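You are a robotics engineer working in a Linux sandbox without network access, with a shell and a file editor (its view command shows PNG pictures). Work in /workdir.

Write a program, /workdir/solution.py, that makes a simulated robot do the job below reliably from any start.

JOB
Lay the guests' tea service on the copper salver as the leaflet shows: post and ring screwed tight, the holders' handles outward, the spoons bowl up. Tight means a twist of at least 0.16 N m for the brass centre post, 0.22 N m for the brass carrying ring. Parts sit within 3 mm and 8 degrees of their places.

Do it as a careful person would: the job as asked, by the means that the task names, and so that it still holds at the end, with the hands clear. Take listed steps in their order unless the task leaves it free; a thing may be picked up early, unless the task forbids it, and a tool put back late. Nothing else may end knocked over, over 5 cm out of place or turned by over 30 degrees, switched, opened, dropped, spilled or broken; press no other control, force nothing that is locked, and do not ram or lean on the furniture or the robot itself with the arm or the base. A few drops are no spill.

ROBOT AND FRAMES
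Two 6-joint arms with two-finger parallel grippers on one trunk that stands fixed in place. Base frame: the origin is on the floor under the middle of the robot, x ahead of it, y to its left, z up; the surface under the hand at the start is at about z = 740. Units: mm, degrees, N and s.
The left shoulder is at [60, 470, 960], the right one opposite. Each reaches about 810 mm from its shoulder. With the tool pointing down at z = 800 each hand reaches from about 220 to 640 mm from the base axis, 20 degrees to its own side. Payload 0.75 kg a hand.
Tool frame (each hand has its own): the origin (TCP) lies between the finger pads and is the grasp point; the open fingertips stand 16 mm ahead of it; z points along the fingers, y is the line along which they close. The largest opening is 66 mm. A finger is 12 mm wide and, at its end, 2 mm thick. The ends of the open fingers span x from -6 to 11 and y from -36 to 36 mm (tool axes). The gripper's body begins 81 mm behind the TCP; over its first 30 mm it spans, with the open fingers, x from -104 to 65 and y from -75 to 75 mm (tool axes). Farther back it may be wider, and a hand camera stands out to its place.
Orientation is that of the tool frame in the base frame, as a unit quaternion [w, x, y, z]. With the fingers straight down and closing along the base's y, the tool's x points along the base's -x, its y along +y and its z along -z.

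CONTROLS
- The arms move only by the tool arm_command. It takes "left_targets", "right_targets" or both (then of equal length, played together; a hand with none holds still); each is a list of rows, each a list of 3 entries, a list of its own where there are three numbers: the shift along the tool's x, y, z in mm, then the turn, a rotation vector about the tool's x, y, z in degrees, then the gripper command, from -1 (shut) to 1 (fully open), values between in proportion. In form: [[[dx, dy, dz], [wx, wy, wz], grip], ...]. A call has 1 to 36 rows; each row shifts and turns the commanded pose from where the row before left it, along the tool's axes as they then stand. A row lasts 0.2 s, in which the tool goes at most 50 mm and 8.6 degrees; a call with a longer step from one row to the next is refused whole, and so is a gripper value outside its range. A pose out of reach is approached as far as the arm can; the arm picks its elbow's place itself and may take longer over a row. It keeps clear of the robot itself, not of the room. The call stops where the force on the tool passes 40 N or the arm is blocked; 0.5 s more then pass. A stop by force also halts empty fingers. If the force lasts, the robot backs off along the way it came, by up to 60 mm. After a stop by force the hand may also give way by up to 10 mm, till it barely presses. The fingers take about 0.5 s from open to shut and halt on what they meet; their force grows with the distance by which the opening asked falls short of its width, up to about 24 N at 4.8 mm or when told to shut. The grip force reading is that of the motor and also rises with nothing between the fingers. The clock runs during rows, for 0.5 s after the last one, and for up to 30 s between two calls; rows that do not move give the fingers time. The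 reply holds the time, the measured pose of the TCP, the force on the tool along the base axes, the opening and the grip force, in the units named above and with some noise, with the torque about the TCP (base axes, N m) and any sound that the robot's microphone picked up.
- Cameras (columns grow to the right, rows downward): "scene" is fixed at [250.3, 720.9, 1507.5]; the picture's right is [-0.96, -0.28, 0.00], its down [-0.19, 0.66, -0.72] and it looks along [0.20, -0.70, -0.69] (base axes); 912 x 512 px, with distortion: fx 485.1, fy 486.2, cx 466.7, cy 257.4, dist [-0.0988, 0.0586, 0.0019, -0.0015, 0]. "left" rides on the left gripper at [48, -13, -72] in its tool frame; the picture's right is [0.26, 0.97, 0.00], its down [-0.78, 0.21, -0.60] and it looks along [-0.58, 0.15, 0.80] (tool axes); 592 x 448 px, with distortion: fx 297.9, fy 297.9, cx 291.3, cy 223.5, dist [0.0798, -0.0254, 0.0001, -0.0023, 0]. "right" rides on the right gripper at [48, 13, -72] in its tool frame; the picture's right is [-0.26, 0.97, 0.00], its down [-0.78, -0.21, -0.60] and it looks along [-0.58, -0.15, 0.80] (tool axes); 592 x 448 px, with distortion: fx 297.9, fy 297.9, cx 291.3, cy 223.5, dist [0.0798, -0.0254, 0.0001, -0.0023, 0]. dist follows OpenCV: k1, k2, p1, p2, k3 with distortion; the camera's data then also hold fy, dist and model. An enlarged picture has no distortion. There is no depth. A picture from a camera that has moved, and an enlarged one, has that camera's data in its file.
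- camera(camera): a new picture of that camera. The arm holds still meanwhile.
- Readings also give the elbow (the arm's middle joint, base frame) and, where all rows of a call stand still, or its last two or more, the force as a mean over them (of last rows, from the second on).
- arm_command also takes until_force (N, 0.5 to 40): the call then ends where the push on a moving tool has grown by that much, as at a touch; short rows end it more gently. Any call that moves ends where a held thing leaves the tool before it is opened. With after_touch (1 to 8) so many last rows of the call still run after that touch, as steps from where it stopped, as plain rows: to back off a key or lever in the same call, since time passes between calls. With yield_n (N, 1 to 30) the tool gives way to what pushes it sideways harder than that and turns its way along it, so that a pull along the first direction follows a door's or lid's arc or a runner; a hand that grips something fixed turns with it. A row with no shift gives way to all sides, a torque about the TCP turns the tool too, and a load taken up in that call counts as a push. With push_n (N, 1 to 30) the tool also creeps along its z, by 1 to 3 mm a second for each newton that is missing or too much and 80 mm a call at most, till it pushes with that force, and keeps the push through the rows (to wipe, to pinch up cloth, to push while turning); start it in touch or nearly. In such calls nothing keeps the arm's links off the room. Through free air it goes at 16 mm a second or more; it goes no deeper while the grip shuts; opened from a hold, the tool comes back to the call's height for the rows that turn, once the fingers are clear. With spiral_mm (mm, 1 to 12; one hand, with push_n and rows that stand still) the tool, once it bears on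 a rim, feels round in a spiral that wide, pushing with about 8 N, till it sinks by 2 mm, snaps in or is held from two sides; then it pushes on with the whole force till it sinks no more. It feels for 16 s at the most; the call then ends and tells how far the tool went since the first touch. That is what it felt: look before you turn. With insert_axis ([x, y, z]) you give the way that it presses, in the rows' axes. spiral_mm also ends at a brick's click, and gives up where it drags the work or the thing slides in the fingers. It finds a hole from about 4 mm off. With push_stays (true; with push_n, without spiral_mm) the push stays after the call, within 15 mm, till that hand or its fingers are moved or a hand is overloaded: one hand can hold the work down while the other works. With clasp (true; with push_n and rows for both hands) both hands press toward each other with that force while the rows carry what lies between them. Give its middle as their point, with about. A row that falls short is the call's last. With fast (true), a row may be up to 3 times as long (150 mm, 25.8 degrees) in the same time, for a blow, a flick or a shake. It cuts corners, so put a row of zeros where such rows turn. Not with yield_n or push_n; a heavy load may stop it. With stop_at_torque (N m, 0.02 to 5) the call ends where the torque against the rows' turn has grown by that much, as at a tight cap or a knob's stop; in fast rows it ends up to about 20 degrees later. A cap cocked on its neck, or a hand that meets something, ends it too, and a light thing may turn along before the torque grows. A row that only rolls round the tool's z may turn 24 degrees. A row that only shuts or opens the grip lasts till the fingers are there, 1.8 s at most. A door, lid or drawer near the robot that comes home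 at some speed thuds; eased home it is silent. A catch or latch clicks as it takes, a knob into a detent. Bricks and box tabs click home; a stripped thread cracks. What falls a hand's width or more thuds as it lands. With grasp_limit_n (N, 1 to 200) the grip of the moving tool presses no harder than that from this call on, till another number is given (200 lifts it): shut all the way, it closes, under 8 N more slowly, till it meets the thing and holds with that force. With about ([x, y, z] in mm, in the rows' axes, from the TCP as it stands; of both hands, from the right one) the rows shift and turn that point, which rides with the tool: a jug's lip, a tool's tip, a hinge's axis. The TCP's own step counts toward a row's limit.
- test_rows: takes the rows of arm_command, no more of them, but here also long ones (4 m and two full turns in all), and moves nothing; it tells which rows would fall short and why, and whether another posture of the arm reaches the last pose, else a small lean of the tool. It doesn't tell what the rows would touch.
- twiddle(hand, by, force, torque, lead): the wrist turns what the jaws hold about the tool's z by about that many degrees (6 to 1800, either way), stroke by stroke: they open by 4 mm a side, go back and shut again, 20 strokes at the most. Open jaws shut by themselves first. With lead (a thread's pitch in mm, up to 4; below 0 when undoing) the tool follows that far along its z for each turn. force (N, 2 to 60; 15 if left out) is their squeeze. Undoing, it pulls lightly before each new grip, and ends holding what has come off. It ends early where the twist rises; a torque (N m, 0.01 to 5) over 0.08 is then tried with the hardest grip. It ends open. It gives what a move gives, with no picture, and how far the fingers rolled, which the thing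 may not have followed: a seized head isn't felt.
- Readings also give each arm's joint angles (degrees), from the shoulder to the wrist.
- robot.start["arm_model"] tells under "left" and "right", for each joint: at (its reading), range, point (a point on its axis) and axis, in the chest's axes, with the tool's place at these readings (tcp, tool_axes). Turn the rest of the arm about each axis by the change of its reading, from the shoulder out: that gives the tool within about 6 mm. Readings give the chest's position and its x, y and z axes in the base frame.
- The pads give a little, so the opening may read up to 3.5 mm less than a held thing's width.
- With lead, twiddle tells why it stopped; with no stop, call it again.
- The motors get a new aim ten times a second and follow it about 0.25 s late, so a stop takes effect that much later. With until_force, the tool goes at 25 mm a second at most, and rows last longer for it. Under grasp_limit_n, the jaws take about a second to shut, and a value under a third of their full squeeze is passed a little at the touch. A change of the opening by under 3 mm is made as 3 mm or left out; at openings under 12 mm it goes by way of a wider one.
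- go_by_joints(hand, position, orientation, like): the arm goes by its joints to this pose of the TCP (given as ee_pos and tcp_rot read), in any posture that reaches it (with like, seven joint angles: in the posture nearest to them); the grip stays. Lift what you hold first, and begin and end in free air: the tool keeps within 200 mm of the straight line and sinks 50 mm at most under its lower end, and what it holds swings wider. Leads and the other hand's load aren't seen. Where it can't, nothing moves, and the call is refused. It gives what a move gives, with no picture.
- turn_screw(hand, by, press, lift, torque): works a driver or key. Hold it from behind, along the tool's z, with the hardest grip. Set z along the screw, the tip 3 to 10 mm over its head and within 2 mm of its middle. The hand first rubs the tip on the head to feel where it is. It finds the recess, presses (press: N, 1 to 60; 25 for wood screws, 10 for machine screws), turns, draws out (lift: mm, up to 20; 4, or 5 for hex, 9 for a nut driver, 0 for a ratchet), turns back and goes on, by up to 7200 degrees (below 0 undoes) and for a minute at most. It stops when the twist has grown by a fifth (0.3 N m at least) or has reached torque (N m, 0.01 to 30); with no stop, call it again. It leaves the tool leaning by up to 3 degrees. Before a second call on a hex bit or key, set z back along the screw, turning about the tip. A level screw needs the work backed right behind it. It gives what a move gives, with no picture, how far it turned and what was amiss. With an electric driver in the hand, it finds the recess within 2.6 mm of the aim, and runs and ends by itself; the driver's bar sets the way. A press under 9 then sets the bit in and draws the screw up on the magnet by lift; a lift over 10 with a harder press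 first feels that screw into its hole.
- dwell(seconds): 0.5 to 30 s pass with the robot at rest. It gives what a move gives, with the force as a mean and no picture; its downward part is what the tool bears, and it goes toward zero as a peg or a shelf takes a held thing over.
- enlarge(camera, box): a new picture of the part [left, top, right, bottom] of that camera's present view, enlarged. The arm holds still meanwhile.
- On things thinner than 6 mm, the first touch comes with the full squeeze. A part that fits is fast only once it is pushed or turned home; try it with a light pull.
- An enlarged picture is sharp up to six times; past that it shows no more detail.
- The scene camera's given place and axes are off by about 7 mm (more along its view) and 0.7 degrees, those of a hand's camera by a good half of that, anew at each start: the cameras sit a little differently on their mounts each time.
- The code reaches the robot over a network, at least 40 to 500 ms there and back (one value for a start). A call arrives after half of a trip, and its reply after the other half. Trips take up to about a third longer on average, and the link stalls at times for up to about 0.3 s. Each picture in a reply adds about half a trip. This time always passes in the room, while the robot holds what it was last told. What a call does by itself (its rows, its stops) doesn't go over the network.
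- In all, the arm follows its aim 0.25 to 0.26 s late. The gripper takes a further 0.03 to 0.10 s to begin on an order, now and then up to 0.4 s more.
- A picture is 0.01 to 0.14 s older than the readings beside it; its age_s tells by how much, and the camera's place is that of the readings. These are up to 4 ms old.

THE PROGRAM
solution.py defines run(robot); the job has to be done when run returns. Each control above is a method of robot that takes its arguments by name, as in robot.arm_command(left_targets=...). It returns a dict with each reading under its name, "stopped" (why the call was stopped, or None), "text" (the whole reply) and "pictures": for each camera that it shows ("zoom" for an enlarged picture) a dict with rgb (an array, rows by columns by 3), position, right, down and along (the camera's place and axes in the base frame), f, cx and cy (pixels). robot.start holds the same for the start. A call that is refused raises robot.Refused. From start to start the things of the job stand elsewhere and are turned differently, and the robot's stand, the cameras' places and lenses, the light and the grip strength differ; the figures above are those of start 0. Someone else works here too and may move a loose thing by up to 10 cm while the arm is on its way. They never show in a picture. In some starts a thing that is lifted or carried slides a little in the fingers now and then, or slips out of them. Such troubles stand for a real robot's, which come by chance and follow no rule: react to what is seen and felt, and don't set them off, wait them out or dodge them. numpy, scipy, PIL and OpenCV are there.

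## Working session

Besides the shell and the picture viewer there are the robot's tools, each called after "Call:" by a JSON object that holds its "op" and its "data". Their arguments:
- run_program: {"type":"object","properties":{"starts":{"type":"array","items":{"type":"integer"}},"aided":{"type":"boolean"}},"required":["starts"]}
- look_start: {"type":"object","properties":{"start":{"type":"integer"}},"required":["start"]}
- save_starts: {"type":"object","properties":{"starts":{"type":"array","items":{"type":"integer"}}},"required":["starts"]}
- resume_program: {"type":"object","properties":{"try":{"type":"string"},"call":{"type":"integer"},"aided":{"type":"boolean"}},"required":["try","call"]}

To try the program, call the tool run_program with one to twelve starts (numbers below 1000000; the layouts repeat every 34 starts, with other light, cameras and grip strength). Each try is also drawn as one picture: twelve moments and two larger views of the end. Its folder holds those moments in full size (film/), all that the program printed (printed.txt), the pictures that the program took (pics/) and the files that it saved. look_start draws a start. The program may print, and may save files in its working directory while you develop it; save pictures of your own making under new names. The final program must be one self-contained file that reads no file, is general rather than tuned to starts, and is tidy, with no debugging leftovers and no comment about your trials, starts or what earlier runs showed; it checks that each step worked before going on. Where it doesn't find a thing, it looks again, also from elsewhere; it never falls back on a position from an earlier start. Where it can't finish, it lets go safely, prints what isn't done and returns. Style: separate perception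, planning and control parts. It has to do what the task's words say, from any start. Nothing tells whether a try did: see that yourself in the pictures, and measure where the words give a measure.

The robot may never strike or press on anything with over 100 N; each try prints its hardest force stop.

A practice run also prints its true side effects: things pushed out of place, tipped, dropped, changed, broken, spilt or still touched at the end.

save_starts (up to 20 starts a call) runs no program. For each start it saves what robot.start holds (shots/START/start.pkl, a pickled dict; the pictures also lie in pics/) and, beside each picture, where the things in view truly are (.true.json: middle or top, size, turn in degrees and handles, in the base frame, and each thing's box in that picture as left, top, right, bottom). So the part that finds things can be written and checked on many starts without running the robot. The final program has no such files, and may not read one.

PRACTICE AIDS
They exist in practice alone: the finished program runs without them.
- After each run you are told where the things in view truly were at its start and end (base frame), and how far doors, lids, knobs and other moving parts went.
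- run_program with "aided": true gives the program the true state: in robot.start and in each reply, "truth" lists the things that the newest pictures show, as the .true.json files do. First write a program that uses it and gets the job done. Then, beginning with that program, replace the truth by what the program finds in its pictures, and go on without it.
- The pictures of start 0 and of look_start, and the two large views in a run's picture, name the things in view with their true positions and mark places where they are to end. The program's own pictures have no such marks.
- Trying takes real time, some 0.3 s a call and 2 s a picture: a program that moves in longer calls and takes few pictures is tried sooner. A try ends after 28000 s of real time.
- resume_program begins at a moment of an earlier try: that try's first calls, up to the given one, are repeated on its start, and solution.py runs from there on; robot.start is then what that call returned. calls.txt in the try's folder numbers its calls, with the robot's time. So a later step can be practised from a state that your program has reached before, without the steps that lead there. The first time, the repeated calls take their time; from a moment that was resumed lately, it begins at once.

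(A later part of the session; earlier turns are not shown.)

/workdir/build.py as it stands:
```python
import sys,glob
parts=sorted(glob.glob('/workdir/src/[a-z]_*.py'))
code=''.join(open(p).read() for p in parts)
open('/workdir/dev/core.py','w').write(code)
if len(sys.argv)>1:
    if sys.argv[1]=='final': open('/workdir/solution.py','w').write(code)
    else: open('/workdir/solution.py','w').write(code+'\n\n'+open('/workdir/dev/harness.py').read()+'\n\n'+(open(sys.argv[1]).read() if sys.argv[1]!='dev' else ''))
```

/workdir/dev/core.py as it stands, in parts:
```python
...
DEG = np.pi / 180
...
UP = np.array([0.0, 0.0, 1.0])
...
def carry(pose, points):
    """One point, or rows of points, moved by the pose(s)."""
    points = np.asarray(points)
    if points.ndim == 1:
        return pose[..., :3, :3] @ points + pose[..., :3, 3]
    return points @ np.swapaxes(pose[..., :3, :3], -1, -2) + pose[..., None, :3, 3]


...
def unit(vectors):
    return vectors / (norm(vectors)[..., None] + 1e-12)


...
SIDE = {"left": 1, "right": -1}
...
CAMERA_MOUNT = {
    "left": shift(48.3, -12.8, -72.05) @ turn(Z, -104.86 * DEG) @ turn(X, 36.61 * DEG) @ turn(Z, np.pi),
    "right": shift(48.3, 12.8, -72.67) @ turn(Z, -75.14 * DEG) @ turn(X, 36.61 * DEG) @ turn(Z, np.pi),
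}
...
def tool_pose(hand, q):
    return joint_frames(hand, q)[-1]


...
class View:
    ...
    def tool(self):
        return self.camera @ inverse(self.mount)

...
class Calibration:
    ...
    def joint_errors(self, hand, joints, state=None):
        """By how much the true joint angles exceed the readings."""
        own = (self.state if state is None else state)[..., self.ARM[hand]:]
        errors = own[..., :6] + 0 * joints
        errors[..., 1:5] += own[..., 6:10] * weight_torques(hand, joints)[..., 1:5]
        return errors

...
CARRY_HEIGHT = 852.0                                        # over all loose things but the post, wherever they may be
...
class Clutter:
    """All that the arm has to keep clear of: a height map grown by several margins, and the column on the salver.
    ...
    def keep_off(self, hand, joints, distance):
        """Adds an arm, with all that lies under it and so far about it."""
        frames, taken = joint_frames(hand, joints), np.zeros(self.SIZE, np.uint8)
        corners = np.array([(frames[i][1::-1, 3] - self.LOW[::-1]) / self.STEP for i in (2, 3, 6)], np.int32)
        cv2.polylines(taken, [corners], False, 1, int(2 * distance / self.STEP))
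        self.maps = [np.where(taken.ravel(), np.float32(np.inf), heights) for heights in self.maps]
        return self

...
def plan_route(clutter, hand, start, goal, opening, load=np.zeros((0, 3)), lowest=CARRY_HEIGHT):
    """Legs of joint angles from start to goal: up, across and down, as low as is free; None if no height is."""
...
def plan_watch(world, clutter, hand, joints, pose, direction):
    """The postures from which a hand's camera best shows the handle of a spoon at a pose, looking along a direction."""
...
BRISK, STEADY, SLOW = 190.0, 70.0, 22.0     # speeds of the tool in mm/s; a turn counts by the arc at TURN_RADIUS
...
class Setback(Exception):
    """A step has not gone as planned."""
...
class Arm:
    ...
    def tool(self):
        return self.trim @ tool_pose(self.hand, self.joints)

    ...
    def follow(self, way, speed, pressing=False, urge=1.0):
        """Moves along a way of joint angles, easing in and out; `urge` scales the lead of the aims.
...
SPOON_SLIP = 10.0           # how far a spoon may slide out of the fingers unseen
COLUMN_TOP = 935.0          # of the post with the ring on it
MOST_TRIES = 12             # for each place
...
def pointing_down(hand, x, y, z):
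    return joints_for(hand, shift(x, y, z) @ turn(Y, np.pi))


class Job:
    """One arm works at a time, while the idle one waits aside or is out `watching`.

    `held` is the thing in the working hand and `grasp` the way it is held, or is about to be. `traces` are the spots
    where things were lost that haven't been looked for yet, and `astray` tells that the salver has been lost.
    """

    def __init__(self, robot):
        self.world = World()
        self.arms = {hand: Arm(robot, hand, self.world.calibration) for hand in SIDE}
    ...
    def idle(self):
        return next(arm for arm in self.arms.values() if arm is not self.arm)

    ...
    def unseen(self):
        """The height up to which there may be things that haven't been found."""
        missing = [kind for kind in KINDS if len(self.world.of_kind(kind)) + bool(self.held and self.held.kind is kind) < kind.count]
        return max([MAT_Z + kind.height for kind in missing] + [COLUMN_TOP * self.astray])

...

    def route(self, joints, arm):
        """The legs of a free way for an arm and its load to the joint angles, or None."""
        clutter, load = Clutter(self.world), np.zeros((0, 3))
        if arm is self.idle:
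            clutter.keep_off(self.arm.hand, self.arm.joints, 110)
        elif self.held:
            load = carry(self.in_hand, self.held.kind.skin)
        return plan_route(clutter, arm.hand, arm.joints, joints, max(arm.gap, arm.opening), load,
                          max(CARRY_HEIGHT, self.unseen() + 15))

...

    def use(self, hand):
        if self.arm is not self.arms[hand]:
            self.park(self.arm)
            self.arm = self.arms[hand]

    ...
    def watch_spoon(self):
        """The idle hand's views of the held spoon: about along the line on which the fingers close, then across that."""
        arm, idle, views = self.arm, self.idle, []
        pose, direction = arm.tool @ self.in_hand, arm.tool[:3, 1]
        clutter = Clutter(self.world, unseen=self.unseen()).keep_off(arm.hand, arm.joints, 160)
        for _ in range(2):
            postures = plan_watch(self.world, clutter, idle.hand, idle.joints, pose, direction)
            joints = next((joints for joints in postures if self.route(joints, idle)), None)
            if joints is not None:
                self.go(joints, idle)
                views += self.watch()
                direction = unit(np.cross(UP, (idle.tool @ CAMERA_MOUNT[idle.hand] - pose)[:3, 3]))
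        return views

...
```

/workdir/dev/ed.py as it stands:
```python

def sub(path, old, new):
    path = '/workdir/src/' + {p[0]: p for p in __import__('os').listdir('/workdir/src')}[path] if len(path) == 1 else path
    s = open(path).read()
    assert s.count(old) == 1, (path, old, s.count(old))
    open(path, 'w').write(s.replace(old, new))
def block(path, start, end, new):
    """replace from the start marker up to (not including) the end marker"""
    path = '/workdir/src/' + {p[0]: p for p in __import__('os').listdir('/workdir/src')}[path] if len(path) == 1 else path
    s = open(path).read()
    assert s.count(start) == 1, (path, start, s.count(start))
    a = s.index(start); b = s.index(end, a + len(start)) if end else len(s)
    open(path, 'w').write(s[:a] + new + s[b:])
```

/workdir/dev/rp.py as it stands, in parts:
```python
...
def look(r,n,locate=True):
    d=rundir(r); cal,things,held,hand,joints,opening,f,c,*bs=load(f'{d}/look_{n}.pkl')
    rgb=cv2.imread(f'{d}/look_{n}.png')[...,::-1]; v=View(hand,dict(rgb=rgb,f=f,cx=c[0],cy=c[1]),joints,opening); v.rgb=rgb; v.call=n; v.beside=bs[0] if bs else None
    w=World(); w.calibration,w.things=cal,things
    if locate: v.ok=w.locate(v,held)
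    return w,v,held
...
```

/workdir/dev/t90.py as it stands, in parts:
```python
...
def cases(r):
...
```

```bash
cd /workdir/dev && cat > _e.py <<'EOF'
from ed import *
sub('f', '''COLUMN_TOP = 935.0 ''', '''BERTHS = (110, 85, 60)      # that the idle arm gives the working one: the widest that leaves it a way
COLUMN_TOP = 935.0 ''')
sub('f', '''class Job:
''', '''def parking(hand):
    return pointing_down(hand, 300, 600 * SIDE[hand], 1060)


class Job:
''')
block('f', '    def route(', '    def use(', '''    def route(self, arm, start, goal, berth=BERTHS[0]):
        """The legs of a free way for an arm and its load from one posture to another, or None."""
        clutter, load = Clutter(self.world), np.zeros((0, 3))
        if arm is self.idle:
            clutter.keep_off(self.arm.hand, self.arm.joints, berth)
        elif self.held:
            load = carry(self.in_hand, self.held.kind.skin)
        return plan_route(clutter, arm.hand, start, goal, max(arm.gap, arm.opening), load, max(CARRY_HEIGHT, self.unseen() + 15))

    def go(self, joints, arm=None):
        """Takes an arm over everything to the joint angles; unless another is given, the working one."""
        arm = arm or self.arm
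        if arm is self.arm and self.watching:
            self.park(self.idle)
        legs = next(filter(None, (self.route(arm, arm.joints, joints, berth) for berth in BERTHS)), None)
        if legs is None:
            raise Setback(f"the {arm.hand} arm finds no free way")
        arm.trim, self.watching = np.eye(4), arm is self.idle
        for leg, speed in zip(legs, (BRISK, BRISK, STEADY)):
            if np.ptp(leg, axis=0).max() > 0.3 * DEG:
                arm.follow(leg, speed)

    def park(self, arm):
        self.go(parking(arm.hand), arm)
        self.watching = False

''')
sub('f', '''            joints = next((joints for joints in postures if self.route(joints, idle)), None)
''', '''            joints = next((joints for joints in postures
                           if self.route(idle, idle.joints, joints) and self.route(idle, joints, parking(idle.hand))), None)
''')
EOF
python3 _e.py && cd .. && python3 build.py && cd dev && cat t90.py && cat > t94.py <<'EOF'
from rp import *
from t90 import cases
for f in ('040_start69/state_914.pkl','040_start72/state_1199.pkl'):
    job,_=load('/workdir/runs/'+f); idle=job.idle
    print([job.route(idle,idle.joints,parking(idle.hand),b) is not None for b in BERTHS])
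for r in sys.argv[1:]:
    for own,ws in cases(r):
        w,v,held=look(r,own,False); hand=v.hand; other='left' if hand=='right' else 'right'
        joints=v.joints+w.calibration.joint_errors(hand,v.joints); tool=tool_pose(hand,joints)
        pose,direction=tool@held[1],tool[:3,1]; c=Clutter(w).keep_off(hand,joints,160); c2=Clutter(w).keep_off(hand,joints,110)
        at=parking(other); o=''
        for _ in range(2):
            ps=plan_watch(w,c,other,at,pose,direction)
            a=[plan_route(c2,other,at,p,66) is not None for p in ps]; b=[plan_route(c2,other,p,parking(other),66) is not None for p in ps]
            o+=' '+''.join('.ab#'[x+2*y] for x,y in zip(a,b))
            ok=[p for p,x,y in zip(ps,a,b) if x and y]
            if ok: at=ok[0]; direction=unit(np.cross(UP,(tool_pose(other,at)@CAMERA_MOUNT[other]-pose)[:3,3]))
        print(r[-2:],own,hand,pose[:3,3].round(),len(ws),o,flush=True)
EOF
python3 t94.py 040_start69 040_start72 040_start70 040_start73
```

```text
from rp import *
import re
def cases(r):
    L=open(rundir(r)+'/out.txt').read().split('\n'); ws=[]
    for l in L:
        m=re.match(r'\[(\d+) ',l)
        if not m: continue
        if 'locate' in l and 'True' in l: ws.append(int(m.group(1)))
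        if 'held spoon' in l:
            k=len(re.search(r'pre \S+ \[([^\]]*)\]',l).group(1).split())
            if k>1: yield ws[-1],ws[-k:-1]
def axial(w,vs,p,slips):
    tot=np.zeros(len(slips)); wt=np.zeros(len(slips))
    for v in vs:
        oth=w.occluders(v)
        for i,s in enumerate(slips):
            seen=inverse(v.camera)@p@shift(z=s); sm=v.visible_edges(SPOON.shape,seen,oth,1.5)
            if len(sm)<3: continue
            sm=sm.copy(); sm[:,6]*=1-sm[:,5]**2/np.sum(sm[:,3:6]**2,1)
            if sm[:,6].sum()<1e-3: continue
            tot[i]+=v.response(sm,seen[None],TOLL)[0]*sm[:,6].sum(); wt[i]+=sm[:,6].sum()
    return tot,wt
if __name__=='__main__':
  slips=np.arange(8,-21,-1.)
  for r in sys.argv[1:]:
    for own,ws in cases(r):
        w,v,held=look(r,own); vs=[v]+[look(r,n)[1] for n in ws]; tool=v.tool
        p,m=fit_thing(w,vs,SPOON,tool@held[1],np.array(HELD_SPREAD),search=300,frame=tool)
        t,wt=axial(w,vs,p,slips); t1,_=axial(w,vs[1:],p,slips)
        print(r[-2:],own,len(vs),'d %.0f'%norm((inverse(tool)@p)[:3,3]),'best %3.0f'%slips[t.argmax()],'%3.0f'%slips[t1.argmax()],'w %.0f'%wt[8],' '.join('%2.0f'%x for x in t[::2]),flush=True)
[False, True, True]
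[False, False, True]
69 895 right [398.  69. 817.] 2  .###.. bbbbbb
69 908 right [398.  71. 755.] 1  .#.#.. baa#aa
72 944 left [554. 288. 819.] 2  ###### ######
72 957 left [554. 287. 756.] 2  ###### ######
72 990 left [423. 285. 819.] 2  ###### ######
72 1006 left [423. 285. 756.] 2  ###### ######
72 1038 right [423. 153. 822.] 2  #####. ######
72 1051 right [423. 155. 757.] 2  ####.# #bb#bb
72 1065 right [422. 153. 818.] 2  ###### ######
72 1074 right [422. 150. 816.] 2  ###### ######
72 1080 right [422. 154. 818.] 2  ###### #b#b.#
72 1086 right [422. 152. 815.] 2  ###### ######
72 1101 right [425. 154. 759.] 2  ###### bb##b#
72 1137 left [556. 154. 819.] 2  ###### ######
72 1149 left [557. 153. 756.] 2  ###### ######
72 1180 left [424. 152. 818.] 1  .##### bb#bb#
72 1184 left [424. 153. 817.] 1  .##### bbbbb#
72 1193 left [425. 153. 756.] 1  ..#### bbb###
70 806 left [452. 182. 818.] 1  ###.## bbb#b#
70 824 left [454. 180. 757.] 1  ###### ######
70 855 left [321. 181. 819.] 2  ###### ..bbb#
70 867 left [322. 180. 756.] 2  ###### .#####
70 897 right [453.  47. 818.] 1  #.##.# b###bb
70 911 right [454.  50. 757.] 2  ###### #b####
70 945 right [320.  49. 819.] 2  ..#..# bbbb#b
73 812 left [457. 138. 819.] 2  ###### b#b###
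73 828 left [457. 140. 755.] 2  ###### ######
73 883 right [321. 139. 821.] 2  ###### bbbb#b
73 896 right [323. 139. 756.] 2  ###### ######
73 928 right [457.   5. 817.] 2  ..#.## ####bb
73 932 right [457.   6. 821.] 1  #.###. #####b
73 947 right [456.   5. 754.] 2  #.#### ###b#b
73 976 right [325.   5. 818.] 1  #.#..# bbb##b
73 987 right [323.   6. 757.] 2  #..... b##b##
```

View /workdir/runs/040_start74/film.png

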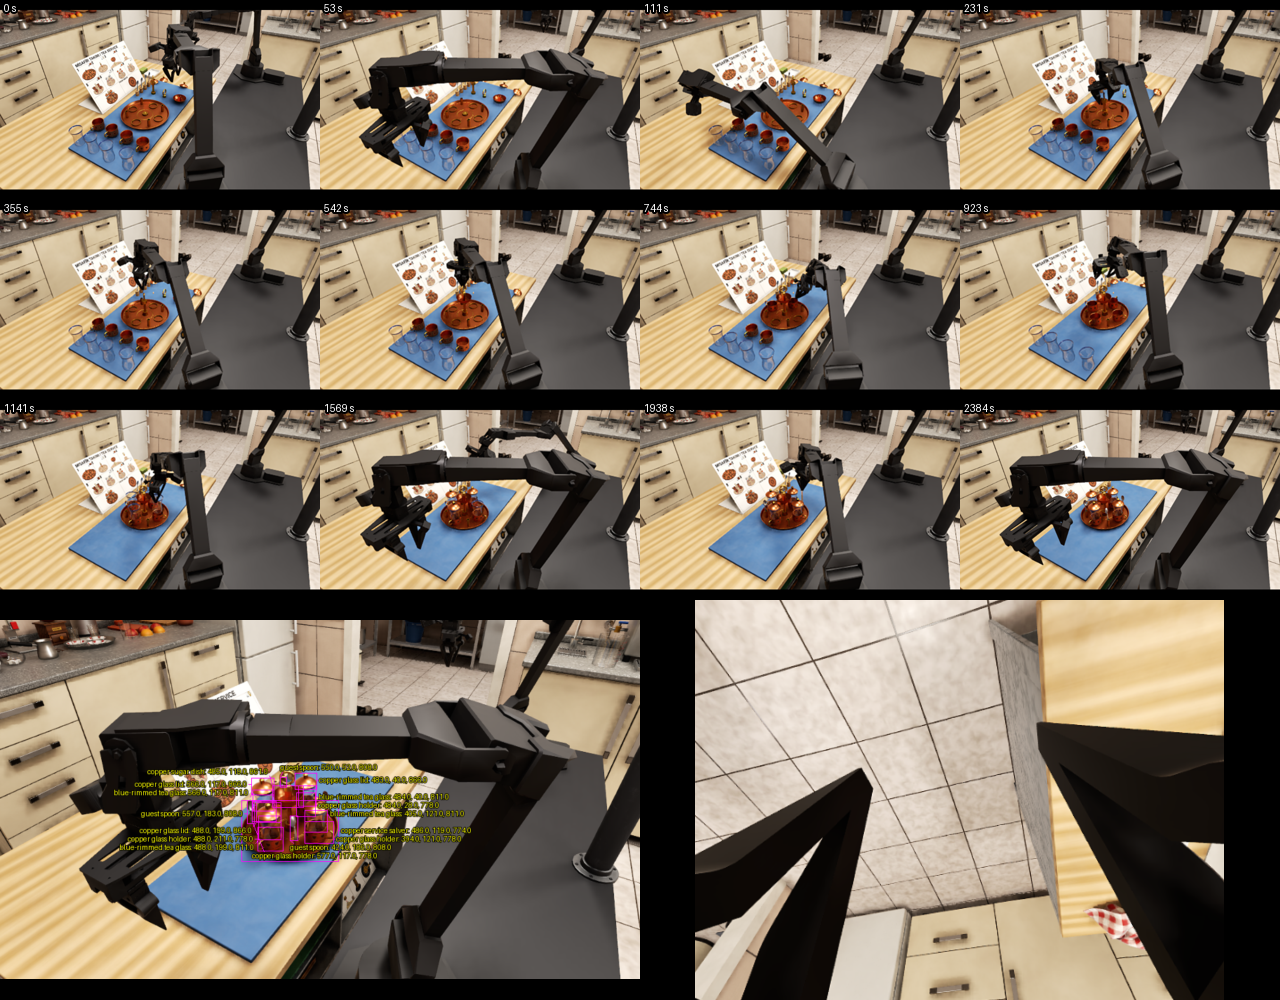

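```bash
cd /workdir && rm -rf src_040 && cp -r src src_041 && python3 build.py dev && df -h /workdir | tail -1 && du -sh runs
```

```text
/dev/vda        252G  9.9G   72G  13% /
8.0G	runs
```

```bash
cd /workdir && f() { awk -F'[][ ]' -v A=$2 -v B=$3 '$2>=A && $2<=B' runs/040_start$1/out.txt | grep -vE "checkpoint|plan pull|settle" | sed -E 's/trim \[[^]]*\]//' | cut -c1-190; echo; }; f 69 440 482; f 74 920 945
```

```text
[443 701s 62c]  locate left True mat [484.55 121.3    0.48   5.63  -2.82  -3.81]  tool [552. 136. 815.]
[443 701s 62c]   held holder change [ 0.4 -0.4  0.   1.5 -4.3  1.6] foot [-19.  -24.6  41.2] dfoot [-2.1 -2.  -2. ] [572.  116.5 772. ] t1.0 y-3 sup 0.49 pre 0.9 [211.] gap 2.4
[443 701s 62c]  release (0, '[570.1 113.9 756. ] t0.0 y-3', array([-0.21, -0.54, -0.81]))
[453 715s 62c]    dip err [ 0.48  3.25 -5.61] F [-6.1, 2.1, 1.2]
[454 716s 62c]    slide 22.0 err [1.5  2.29 2.64] [ 0.7  -0.46  0.11] F [-12.0, 6.1, 5.4]
[454 716s 62c]   LOWER short 0.1
[456 718s 62c]    grip 15.6 gap 15.3 0.1
[457 720s 62c]    slide 70.0 err [ 0.79  0.6  -0.53] [0.01 0.09 0.12] F [5.1, -1.5, -0.7]
[458 721s 62c]    grip 40 gap 40.5 0.2
[459 721s 63c]  locate left True mat [484.56 121.28   0.48   5.87  -2.9   -4.09]  tool [560. 158. 832.]
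[459 721s 63c]   seated holder [570.3 113.3 754.9] t0.7 y-11 moved [-1.7 -2.1 -1.3] sup 0.68 pre 1.15 [359.]
[459 721s 63c] PLACE holder None off [ 0.1  0.1 -1.1] tilt 0.7 yaw -7
[459 721s 63c] SETBACK the holder doesn't sit in its place
[459 721s 63c] FILL holder 0
[459 721s 75c] plan ('holder', '[570.3 113.3 754.9] t0.7 y-11', 'left', np.float64(14.4), None)
[459 721s 75c]  grip (np.int64(1513), 'w', array(2.6), array([551.39, 133.65, 799.6 ]), array([-0.25, -0.35, -0.9 ]))
[463 739s 75c]  locate left True mat [484.63 121.24   0.47   5.87  -3.3   -4.07]  tool [562. 147. 844.]
[463 739s 76c]   refine holder [570.3 113.4 755.4] t0.3 y-15 moved [-0.   0.2  0.4] sup 0.65 pre 1.13 [329.]
[463 739s 76c]  grip None
[463 739s 76c] SETBACK there is no grip on the holder
[468 755s 77c]  locate left True mat [484.66 121.23   0.47   5.81  -3.24  -4.07]  tool [427. 189. 832.]
[469 760s 77c]    slide 22.0 err [0.13 0.39 0.69] [ 0.12 -0.01 -0.23] F [1.8, -1.1, -0.3]
[470 761s 77c]    grip 0 gap 14.3 33.2
[471 765s 77c]    slide 22.0 err [ 1.73 -1.15  0.45] [-0.07  0.52 -0.01] F [1.2, -1.2, 0.0]
[473 767s 77c]    grip 40.0 gap 39.8 0.0
[474 769s 77c]    slide 70.0 err [-0.48  0.32  0.08] [-0.05  0.03  0.15] F [2.7, -2.2, -0.7]
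[475 769s 77c]  locate left True mat [484.65 121.24   0.47 -26.26  19.91   2.95]  tool [384. 205. 831.]
[475 769s 77c] FILL holder 0
[475 769s 77c] plan ('holder', '[530.3 128.2 755.4] t0.3 y-15', 'left', np.float64(4.3), None)
[475 769s 77c]  grip (np.int64(1558), 'w', array(3.24), array([509.65, 142.5 , 801.25]), array([-0.44, -0.63, -0.64]))
[479 780s 78c]  locate left True mat [484.64 121.23   0.47 -26.33  20.6    2.91]  tool [529. 175. 831.]
[479 780s 79c]   refine holder [537.4 142.5 755.7] t0.4 y-6 moved [ 7.  14.3  0.3] sup 0.31 pre 0.59 [425.]
[479 780s 79c] SETBACK the holder isn't where it was

[920 1419s 141c]    slide 22.0 err [-3.62  0.95 -1.08] [-0.44  0.21  0.13] F [-3.4, -0.5, -0.7]
[929 1430s 142c]    grip 0 gap 11.6 32.3
[930 1431s 142c]    slide 70.0 err [-0.25  1.1  -1.05] [0.18 0.1  0.08] F [1.5, 0.5, -2.1]
[931 1431s 144c]  locate right False mat [486.37 121.32   0.19   0.93  -0.66  -0.56]  tool [ 429. -257.  795.]
[931 1431s 144c] SETBACK the salver isn't where it was
[934 1443s 146c]  locate right True mat [487.1  121.17   0.17  -1.57  -1.79  -1.31]  tool [ 236.   10. 1019.]
[935 1443s 146c]  locate right True mat [487.03 120.9    0.17  -1.58  -1.74  -1.31]  tool [ 236.   10. 1019.]
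[935 1443s 146c]   held lid change [-0.1 -0.7  0.8 -0.3 -1.8 -1.9] foot [ 2.6 -0.5 39.3] dfoot [-1.3 -0.6  0.9] [233.5   9.6 979.4] t1.4 y92 sup 0.76 pre 1.19 [161.] gap 11.6
[935 1443s 146c]  release (None, '[371.5 -49.4 752. ] t0.0 y0', array([-0.01,  0.03, -1.  ]))
[938 1452s 147c]  locate right True mat [486.29 121.06   0.18  -1.54  -1.88  -1.31]  tool [371. -53. 802.]
[938 1452s 147c]   held lid change [-0.4  0.4 -0.4 -0.   0.6  1. ] foot [ 2.6 -0.1 38.9] dfoot [ 0.   0.5 -0.4] [370.4 -49.2 763.1] t0.4 y-1 sup 0.83 pre 1.31 [156.] gap 11.6
[938 1452s 147c]  release (None, '[370.8 -49.3 752. ] t0.0 y0', array([-0.01,  0.02, -1.  ]))
```

```bash
cd /workdir && for s in 69 70 71 72 73 74; do grep -B4 "SETBACK.*doesn't sit" runs/040_start$s/out.txt | grep -E "seated|PLACE" | sed "s/^/$s /" | cut -c1-170; done
```

```text
69 [459 721s 63c]   seated holder [570.3 113.3 754.9] t0.7 y-11 moved [-1.7 -2.1 -1.3] sup 0.68 pre 1.15 [359.]
69 [459 721s 63c] PLACE holder None off [ 0.1  0.1 -1.1] tilt 0.7 yaw -7
70 [616 1162s 98c]   seated glass [385.4 193.5 768.4] t0.6 y-42 moved [-2.  -1.3  0.4] sup 0.8 pre 1.2 [208.]
70 [616 1162s 98c] PLACE glass None off [-1.9  1.3 -0.6] tilt 0.6 yaw -131
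71 [516 806s 79c]   seated holder [418.2 216.4 754.5] t0.2 y173 moved [-0.1 -0.2 -1.2] sup 0.65 pre 1.14 [444.]
71 [516 806s 79c] PLACE holder None off [ 0.1 -0.2 -1.5] tilt 0.2 yaw -7
73 [638 1056s 105c]   seated glass [389.3 151.3 768. ] t0.3 y-45 moved [-0.8 -2.2  0.3] sup 0.82 pre 1.16 [192.]
73 [638 1056s 105c] PLACE glass None off [-2.4  0.5 -1. ] tilt 0.3 yaw -135
73 [758 1266s 131c]   seated lid [392.3 152.2 848.5] t0.4 y111 moved [ 1.6 -1.  -3.2] sup 0.72 pre 1.16 [181.]
73 [758 1266s 131c] PLACE lid None off [-0.  -2.4 -0.7] tilt 0.4 yaw 20
74 [464 662s 54c]   seated holder [569.2 121.4 754.8] t0.4 y5 moved [ 0.4  1.4 -0.8] sup 0.67 pre 1.11 [365.]
74 [464 662s 54c] PLACE holder None off [ 0.7  0.5 -1.2] tilt 0.4 yaw 6
74 [644 976s 95c]   seated glass [569.8 118.  769. ] t0.2 y-98 moved [-1.1 -0.3 -1.3] sup 0.64 pre 1.16 [182.]
74 [644 976s 95c] PLACE glass None off [ 1.4 -1.9 -0. ] tilt 0.2 yaw -98
74 [842 1292s 120c]   seated lid [569.5 118.4 848.4] t0.2 y-91 moved [-0.1  0.1  1.2] sup 0.75 pre 1.21 [155.]
74 [842 1292s 120c] PLACE lid None off [ 1.7 -1.5 -0.8] tilt 0.2 yaw -90
```

Call:
{"op": "run_program", "data": {"starts": [75,76,77,78,79,80]}}

```text
start 75: the program ran to its end; ended at 2450 s after 1115 calls; force stops 0; side effects: none; picture: runs/041_start75/film.png
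truly, at the start (base frame, mm): copper service salver middle [435.0, 120.0, 774.0], turned -90.0 degrees; copper sugar dish middle [294.0, -64.0, 769.0], turned -89.0 degrees; copper glass holder middle [256.0, 302.0, 763.0], turned -173.0 degrees; blue-rimmed tea glass middle [319.0, 504.0, 783.0], turned -40.0 degrees; copper glass lid middle [274.0, -212.0, 767.0], turned 48.0 degrees; guest spoon middle [577.0, -15.0, 804.0], turned -90.0 degrees; copper glass holder middle [402.0, 327.0, 774.0], turned 90.0 degrees; blue-rimmed tea glass middle [402.0, 435.0, 795.0], turned -90.0 degrees; copper glass lid middle [489.0, -289.0, 758.0], turned 16.0 degrees; guest spoon middle [577.0, -57.0, 804.0], turned -90.0 degrees; copper glass holder middle [488.0, 327.0, 774.0], turned 90.0 degrees; blue-rimmed tea glass middle [488.0, 435.0, 795.0], turned -90.0 degrees; copper glass lid middle [403.0, -218.0, 770.0], turned -96.0 degrees; guest spoon middle [577.0, -99.0, 804.0], turned -90.0 degrees; copper glass holder middle [574.0, 327.0, 774.0], turned 90.0 degrees; blue-rimmed tea glass middle [574.0, 435.0, 795.0], turned -90.0 degrees
truly, at the end (base frame, mm): copper service salver middle [452.0, 109.0, 774.0], turned -91.0 degrees; copper sugar dish middle [452.0, 110.0, 861.0], turned 111.0 degrees; copper glass holder middle [360.0, 111.0, 778.0], turned -178.0 degrees; blue-rimmed tea glass middle [533.0, 108.0, 811.0], turned 87.0 degrees; copper glass lid middle [533.0, 107.0, 866.0], turned -63.0 degrees; guest spoon middle [519.0, 175.0, 808.0], turned -102.0 degrees; blue-rimmed tea glass middle [454.0, 188.0, 811.0], turned 160.0 degrees; copper glass lid middle [372.0, 110.0, 866.0], turned 83.0 degrees; guest spoon middle [387.0, 175.0, 808.0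], turned -7.0 degrees; copper glass holder middle [449.0, 17.0, 778.0], turned -92.0 degrees; blue-rimmed tea glass middle [450.0, 28.0, 811.0], turned -21.0 degrees; copper glass lid middle [454.0, 187.0, 866.0], turned -125.0 degrees; guest spoon middle [517.0, 42.0, 808.0], turned -90.0 degrees; copper glass holder middle [454.0, 200.0, 778.0], turned 88.0 degrees; blue-rimmed tea glass middle [372.0, 111.0, 811.0], turned 165.0 degrees; copper glass lid middle [451.0, 28.0, 866.0], turned -95.0 degrees

start 76: the program ran to its end; ended at 2857 s after 1334 calls; force stops 0; side effects: none; picture: runs/041_start76/film.png
truly, at the start (base frame, mm): copper service salver middle [485.0, 120.0, 774.0], turned -90.0 degrees; copper sugar dish middle [383.0, -85.0, 769.0], turned -90.0 degrees; copper glass holder middle [366.0, 327.0, 774.0], turned 90.0 degrees; blue-rimmed tea glass middle [367.0, 475.0, 795.0], turned -31.0 degrees; copper glass lid middle [315.0, -183.0, 765.0], turned 78.0 degrees; guest spoon middle [627.0, -15.0, 804.0], turned -90.0 degrees; copper glass holder middle [452.0, 327.0, 774.0], turned 90.0 degrees; blue-rimmed tea glass middle [452.0, 435.0, 795.0], turned -90.0 degrees; copper glass lid middle [399.0, -205.0, 770.0], turned 93.0 degrees; guest spoon middle [627.0, -57.0, 804.0], turned -90.0 degrees; copper glass holder middle [538.0, 327.0, 774.0], turned 90.0 degrees; blue-rimmed tea glass middle [538.0, 435.0, 795.0], turned -90.0 degrees; copper glass lid middle [579.0, -286.0, 758.0], turned -42.0 degrees; guest spoon middle [627.0, -99.0, 804.0], turned -90.0 degrees; copper glass holder middle [624.0, 327.0, 774.0], turned 90.0 degrees; blue-rimmed tea glass middle [624.0, 435.0, 795.0], turned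 -90.0 degrees
truly, at the end (base frame, mm): copper service salver middle [461.0, 135.0, 774.0], turned -90.0 degrees; copper sugar dish middle [461.0, 135.0, 861.0], turned 132.0 degrees; copper glass holder middle [461.0, 42.0, 778.0], turned -90.0 degrees; blue-rimmed tea glass middle [462.0, 216.0, 811.0], turned 157.0 degrees; copper glass lid middle [542.0, 134.0, 866.0], turned 76.0 degrees; guest spoon middle [525.0, 202.0, 808.0], turned -103.0 degrees; copper glass holder middle [553.0, 135.0, 778.0], turned 0.0 degrees; blue-rimmed tea glass middle [382.0, 134.0, 811.0], turned 103.0 degrees; copper glass lid middle [462.0, 215.0, 866.0], turned 151.0 degrees; guest spoon middle [396.0, 200.0, 808.0], turned 61.0 degrees; copper glass holder middle [461.0, 228.0, 778.0], turned 88.0 degrees; blue-rimmed tea glass middle [461.0, 54.0, 811.0], turned 50.0 degrees; copper glass lid middle [382.0, 134.0, 866.0], turned -83.0 degrees; guest spoon middle [526.0, 69.0, 808.0], turned -89.0 degrees; copper glass holder middle [370.0, 135.0, 778.0], turned -179.0 degrees; blue-rimmed tea glass middle [542.0, 134.0, 811.0], turned -133.0 degrees

start 77: the program ran to its end; ended at 2245 s after 1260 calls; force stops 0; side effects: none; picture: runs/041_start77/film.png
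truly, at the start (base frame, mm): copper service salver middle [485.0, 120.0, 774.0], turned -90.0 degrees; copper sugar dish middle [324.0, -70.0, 766.0], turned 149.0 degrees; copper glass holder middle [366.0, 327.0, 774.0], turned 90.0 degrees; blue-rimmed tea glass middle [366.0, 435.0, 795.0], turned -90.0 degrees; copper glass lid middle [353.0, -198.0, 770.0], turned -24.0 degrees; guest spoon middle [627.0, -15.0, 804.0], turned -90.0 degrees; copper glass holder middle [452.0, 327.0, 774.0], turned 90.0 degrees; blue-rimmed tea glass middle [452.0, 435.0, 795.0], turned -90.0 degrees; copper glass lid middle [452.0, -198.0, 770.0], turned -90.0 degrees; guest spoon middle [627.0, -57.0, 804.0], turned -90.0 degrees; copper glass holder middle [538.0, 327.0, 774.0], turned 90.0 degrees; blue-rimmed tea glass middle [538.0, 435.0, 795.0], turned -90.0 degrees; copper glass lid middle [525.0, -273.0, 758.0], turned -5.0 degrees; guest spoon middle [627.0, -99.0, 804.0], turned -90.0 degrees; copper glass holder middle [624.0, 327.0, 774.0], turned 90.0 degrees; blue-rimmed tea glass middle [624.0, 435.0, 795.0], turned -90.0 degrees
truly, at the end (base frame, mm): copper service salver middle [466.0, 135.0, 774.0], turned -88.0 degrees; copper sugar dish middle [466.0, 135.0, 861.0], turned 59.0 degrees; copper glass holder middle [463.0, 225.0, 778.0], turned 94.0 degrees; blue-rimmed tea glass middle [547.0, 137.0, 811.0], turned 85.0 degrees; copper glass lid middle [548.0, 137.0, 866.0], turned -51.0 degrees; guest spoon middle [528.0, 204.0, 808.0], turned -105.0 degrees; copper glass holder middle [470.0, 44.0, 778.0], turned -87.0 degrees; blue-rimmed tea glass middle [464.0, 214.0, 811.0], turned 152.0 degrees; copper glass lid middle [464.0, 214.0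, 866.0], turned 62.0 degrees; guest spoon middle [398.0, 199.0, 808.0], turned 106.0 degrees; copper glass holder middle [376.0, 131.0, 778.0], turned -178.0 degrees; blue-rimmed tea glass middle [469.0, 54.0, 811.0], turned -20.0 degrees; copper glass lid middle [470.0, 55.0, 866.0], turned 134.0 degrees; guest spoon middle [533.0, 71.0, 808.0], turned -87.0 degrees; copper glass holder middle [558.0, 138.0, 778.0], turned 2.0 degrees; blue-rimmed tea glass middle [388.0, 131.0, 811.0], turned -106.0 degrees

start 78: the program ran to its end; ended at 2331 s after 1213 calls; force stops 0; side effects: none; picture: runs/041_start78/film.png
truly, at the start (base frame, mm): copper service salver middle [485.0, 70.0, 774.0], turned -90.0 degrees; copper sugar dish middle [383.0, -135.0, 769.0], turned -90.0 degrees; copper glass holder middle [366.0, 277.0, 774.0], turned 90.0 degrees; blue-rimmed tea glass middle [346.0, 512.0, 765.0], turned 174.0 degrees; copper glass lid middle [366.0, -248.0, 770.0], turned -90.0 degrees; guest spoon middle [627.0, -65.0, 804.0], turned -90.0 degrees; copper glass holder middle [452.0, 277.0, 774.0], turned 90.0 degrees; blue-rimmed tea glass middle [452.0, 385.0, 795.0], turned -90.0 degrees; copper glass lid middle [452.0, -248.0, 770.0], turned -90.0 degrees; copper glass holder middle [538.0, 277.0, 774.0], turned 90.0 degrees; blue-rimmed tea glass middle [538.0, 385.0, 795.0], turned -90.0 degrees; copper glass lid middle [538.0, -248.0, 770.0], turned -90.0 degrees; copper glass holder middle [624.0, 277.0, 774.0], turned 90.0 degrees; blue-rimmed tea glass middle [624.0, 385.0, 795.0], turned -90.0 degrees; copper glass lid middle [497.0, -321.0, 758.0], turned -88.0 degrees; brass carrying ring middle [480.0, -130.0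, 779.0], turned -90.0 degrees
truly, at the end (base frame, mm): copper service salver middle [465.0, 91.0, 774.0], turned -88.0 degrees; copper sugar dish middle [465.0, 91.0, 861.0], turned 4.0 degrees; copper glass holder middle [374.0, 88.0, 778.0], turned -179.0 degrees; blue-rimmed tea glass middle [546.0, 95.0, 811.0], turned -84.0 degrees; copper glass lid middle [546.0, 96.0, 866.0], turned 25.0 degrees; guest spoon middle [526.0, 161.0, 808.0], turned -104.0 degrees; copper glass holder middle [470.0, -1.0, 778.0], turned -87.0 degrees; blue-rimmed tea glass middle [385.0, 87.0, 811.0], turned -157.0 degrees; copper glass lid middle [470.0, 12.0, 866.0], turned -20.0 degrees; guest spoon middle [394.0, 155.0, 808.0], turned -90.0 degrees; copper glass holder middle [461.0, 183.0, 778.0], turned 91.0 degrees; blue-rimmed tea glass middle [470.0, 11.0, 811.0], turned -155.0 degrees; copper glass lid middle [461.0, 171.0, 866.0], turned 91.0 degrees; guest spoon middle [532.0, 28.0, 808.0], turned -88.0 degrees; copper glass holder middle [557.0, 94.0, 778.0], turned -2.0 degrees; blue-rimmed tea glass middle [462.0, 171.0, 811.0], turned -96.0 degrees

start 79: the program ran to its end; ended at 2129 s after 1136 calls; force stops 0; side effects: none; picture: runs/041_start79/film.png
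truly, at the start (base frame, mm): copper service salver middle [485.0, 170.0, 774.0], turned -90.0 degrees; copper sugar dish middle [353.0, -24.0, 769.0], turned 88.0 degrees; copper glass holder middle [366.0, 377.0, 774.0], turned 90.0 degrees; blue-rimmed tea glass middle [343.0, 612.0, 765.0], turned 175.0 degrees; copper glass lid middle [360.0, -129.0, 770.0], turned -178.0 degrees; guest spoon middle [627.0, 35.0, 804.0], turned -90.0 degrees; copper glass holder middle [452.0, 377.0, 774.0], turned 90.0 degrees; blue-rimmed tea glass middle [452.0, 485.0, 795.0], turned -90.0 degrees; copper glass lid middle [448.0, -106.0, 770.0], turned -1.0 degrees; guest spoon middle [627.0, -7.0, 804.0], turned -90.0 degrees; copper glass holder middle [538.0, 377.0, 774.0], turned 90.0 degrees; blue-rimmed tea glass middle [538.0, 485.0, 795.0], turned -90.0 degrees; copper glass lid middle [618.0, -246.0, 758.0], turned -111.0 degrees; guest spoon middle [627.0, -49.0, 804.0], turned -90.0 degrees; copper glass holder middle [624.0, 377.0, 774.0], turned 90.0 degrees; blue-rimmed tea glass middle [624.0, 485.0, 795.0], turned -90.0 degrees
truly, at the end (base frame, mm): copper service salver middle [492.0, 167.0, 774.0], turned -91.0 degrees; copper sugar dish middle [493.0, 167.0, 861.0], turned 168.0 degrees; copper glass holder middle [491.0, 75.0, 778.0], turned -90.0 degrees; blue-rimmed tea glass middle [412.0, 167.0, 811.0], turned 69.0 degrees; copper glass lid middle [573.0, 166.0, 866.0], turned 131.0 degrees; guest spoon middle [424.0, 233.0, 808.0], turned -70.0 degrees; copper glass holder middle [493.0, 259.0, 778.0], turned 88.0 degrees; blue-rimmed tea glass middle [572.0, 165.0, 811.0], turned -46.0 degrees; copper glass lid middle [492.0, 86.0,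 866.0], turned 81.0 degrees; guest spoon middle [562.0, 232.0, 808.0], turned -104.0 degrees; copper glass holder middle [402.0, 167.0, 778.0], turned 179.0 degrees; blue-rimmed tea glass middle [492.0, 86.0, 811.0], turned 13.0 degrees; copper glass lid middle [411.0, 167.0, 866.0], turned -96.0 degrees; guest spoon middle [559.0, 102.0, 808.0], turned 163.0 degrees; copper glass holder middle [583.0, 166.0, 778.0], turned 0.0 degrees; blue-rimmed tea glass middle [494.0, 246.0, 811.0], turned -79.0 degrees

start 80: the program ran to its end; ended at 2209 s after 1259 calls; force stops 0; side effects: none; picture: runs/041_start80/film.png
truly, at the start (base frame, mm): copper service salver middle [485.0, 120.0, 774.0], turned -90.0 degrees; copper sugar dish middle [441.0, -82.0, 769.0], turned -179.0 degrees; copper glass holder middle [365.0, 296.0, 774.0], turned -176.0 degrees; blue-rimmed tea glass middle [369.0, 386.0, 795.0], turned -44.0 degrees; copper glass lid middle [371.0, -224.0, 770.0], turned -77.0 degrees; guest spoon middle [627.0, -15.0, 804.0], turned -90.0 degrees; copper glass holder middle [452.0, 327.0, 774.0], turned 90.0 degrees; blue-rimmed tea glass middle [452.0, 435.0, 795.0], turned -90.0 degrees; copper glass lid middle [452.0, -198.0, 770.0], turned -90.0 degrees; guest spoon middle [627.0, -57.0, 804.0], turned -90.0 degrees; copper glass holder middle [538.0, 327.0, 774.0], turned 90.0 degrees; blue-rimmed tea glass middle [538.0, 435.0, 795.0], turned -90.0 degrees; copper glass lid middle [576.0, -281.0, 758.0], turned 158.0 degrees; guest spoon middle [627.0, -99.0, 804.0], turned -90.0 degrees; copper glass holder middle [624.0, 327.0, 774.0], turned 90.0 degrees; blue-rimmed tea glass middle [624.0, 435.0, 795.0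], turned -90.0 degrees
truly, at the end (base frame, mm): copper service salver middle [492.0, 122.0, 774.0], turned -91.0 degrees; copper sugar dish middle [492.0, 121.0, 861.0], turned 92.0 degrees; copper glass holder middle [584.0, 120.0, 778.0], turned -2.0 degrees; blue-rimmed tea glass middle [491.0, 43.0, 811.0], turned -58.0 degrees; copper glass lid middle [491.0, 42.0, 866.0], turned 59.0 degrees; guest spoon middle [558.0, 187.0, 808.0], turned -107.0 degrees; copper glass holder middle [490.0, 30.0, 778.0], turned -90.0 degrees; blue-rimmed tea glass middle [572.0, 121.0, 811.0], turned 91.0 degrees; copper glass lid middle [572.0, 121.0, 866.0], turned 149.0 degrees; guest spoon middle [430.0, 190.0, 808.0], turned 98.0 degrees; copper glass holder middle [494.0, 214.0, 778.0], turned 89.0 degrees; blue-rimmed tea glass middle [495.0, 202.0, 811.0], turned -172.0 degrees; copper glass lid middle [495.0, 201.0, 866.0], turned -23.0 degrees; guest spoon middle [558.0, 57.0, 808.0], turned 163.0 degrees; copper glass holder middle [400.0, 123.0, 778.0], turned 180.0 degrees; blue-rimmed tea glass middle [411.0, 124.0, 811.0], turned 24.0 degrees
```

```bash
cd /workdir && for s in 75 76 77 78 79 80; do echo "== $s"; grep -E "SETBACK|Not done|laid|Traceback|  ! " runs/041_start$s/out.txt | cut -c1-150 | uniq -f3 -c | head -20; done
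```

```text
== 75
      1 [460 839s 110c] SETBACK the holder isn't where it was
      1 [727 1443s 231c] SETBACK the lid doesn't sit in its place
      1 The service is laid.
== 76
      1 [211 398s 40c]   ! arm_command stopped in row 6 (left hand): the held thing left the tool; the commanded pose is now the measured one ['stopped in row
      1 [211 398s 40c] SETBACK the left arm was stopped: stopped in row 6 (left hand): the held thing left the tool; the commanded pose is now the measured on
      1 [247 484s 47c]   ! arm_command stopped in row 5 (left hand): the held thing left the tool; the commanded pose is now the measured one ['stopped in row
      1 [247 484s 47c] SETBACK the left arm was stopped: stopped in row 5 (left hand): the held thing left the tool; the commanded pose is now the measured on
      1 [398 766s 68c] SETBACK the ring doesn't go in
      1 [795 1538s 182c] SETBACK the glass doesn't sit in its place
      1 [824 1604s 199c] SETBACK the glass isn't where it was
      1 [916 1795s 226c] SETBACK the lid doesn't sit in its place
      1 The service is laid.
== 77
      1 [563 845s 64c] SETBACK the holder doesn't sit in its place
      1 The service is laid.
== 78
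      1 [448 751s 62c] SETBACK the holder doesn't sit in its place
      1 [602 1054s 96c] SETBACK the glass isn't where it was
      1 The service is laid.
== 79
      2 [814 1336s 162c] SETBACK the fingers didn't close on the spoon
      1 [835 1376s 166c] SETBACK the spoon isn't where it was
      1 The service is laid.
== 80
      1 [227 370s 43c] SETBACK there is no grip on the ring
      1 [475 707s 76c] SETBACK the holder doesn't sit in its place
      1 [700 1093s 125c] SETBACK the glass doesn't sit in its place
      1 [834 1317s 150c] SETBACK the lid doesn't sit in its place
      1 The service is laid.
```

```bash
cd /workdir && ls runs/041_start76 | grep -vE "^(look_|state_)"; ls runs/041_start76/film | head -20; ls runs/041_start76/pics | tail -5; cat runs/041_start76/printed.txt | head; ls dev | tr '\n' ' '
```

```text
calls.txt
film
film.png
out.txt
pics
printed.txt
solution.py
00_0s.png
01_55s.png
02_161s.png
03_255s.png
04_393s.png
05_748s.png
06_922s.png
07_1261s.png
08_1564s.png
09_1935s.png
10_2639s.png
11_2857s.png
987_zoom.png
993_zoom.json
993_zoom.png
996_zoom.json
996_zoom.png
_0.txt _1.txt _2.txt __pycache__ _e.py cal2.pkl cal2.py core.py d1.py dbg.py ed.py edges.py f1.pkl f1.py f2.py free_034_start47.pkl geo.py h0.pkl h1.pkl h_taps.pkl harness.py j1.py kin.py lg.sh m1.py m2.pkl m2.py m3.pkl m3.py m4.pkl m4.py m5.py m6.py m7.py mf.py mf2.py o1.txt o2.txt p1.py p2.py p3.py pres_40.pkl pres_42.pkl q.py rig.py rp.py show.py spoons.pkl t1.py t10.py t11.py t12.py t13.py t14.py t15.py t16.py t17.py t2.py t20.py t21.py t22.py t23.py t24.py t3.py t4.py t40.py t41.py t42.py t43.py t44.py t45.py t46.py t47.py t48.py t5.py t50.py t51.py t52.py t53.py t54.py t55.py t56.py t6.py t60.py t61.py t62.py t63.py t64.py t65.py t66.py t67.py t68.py t69.py t7.py t70.py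 t71.py t72.py t73.py t74.py t75.py t76.py t77.py t78.py t79.py t80.py t81.py t82.py t83.py t84.py t85.py t86.py t87.py t88.py t89.py t90.py t91.py t92.py t93.py t94.py x1.py x2.py x3.py x30.py x31.py x32.py x4.py x40.py x41.py x5.py x6.py y0.pkl y1.pkl 
```

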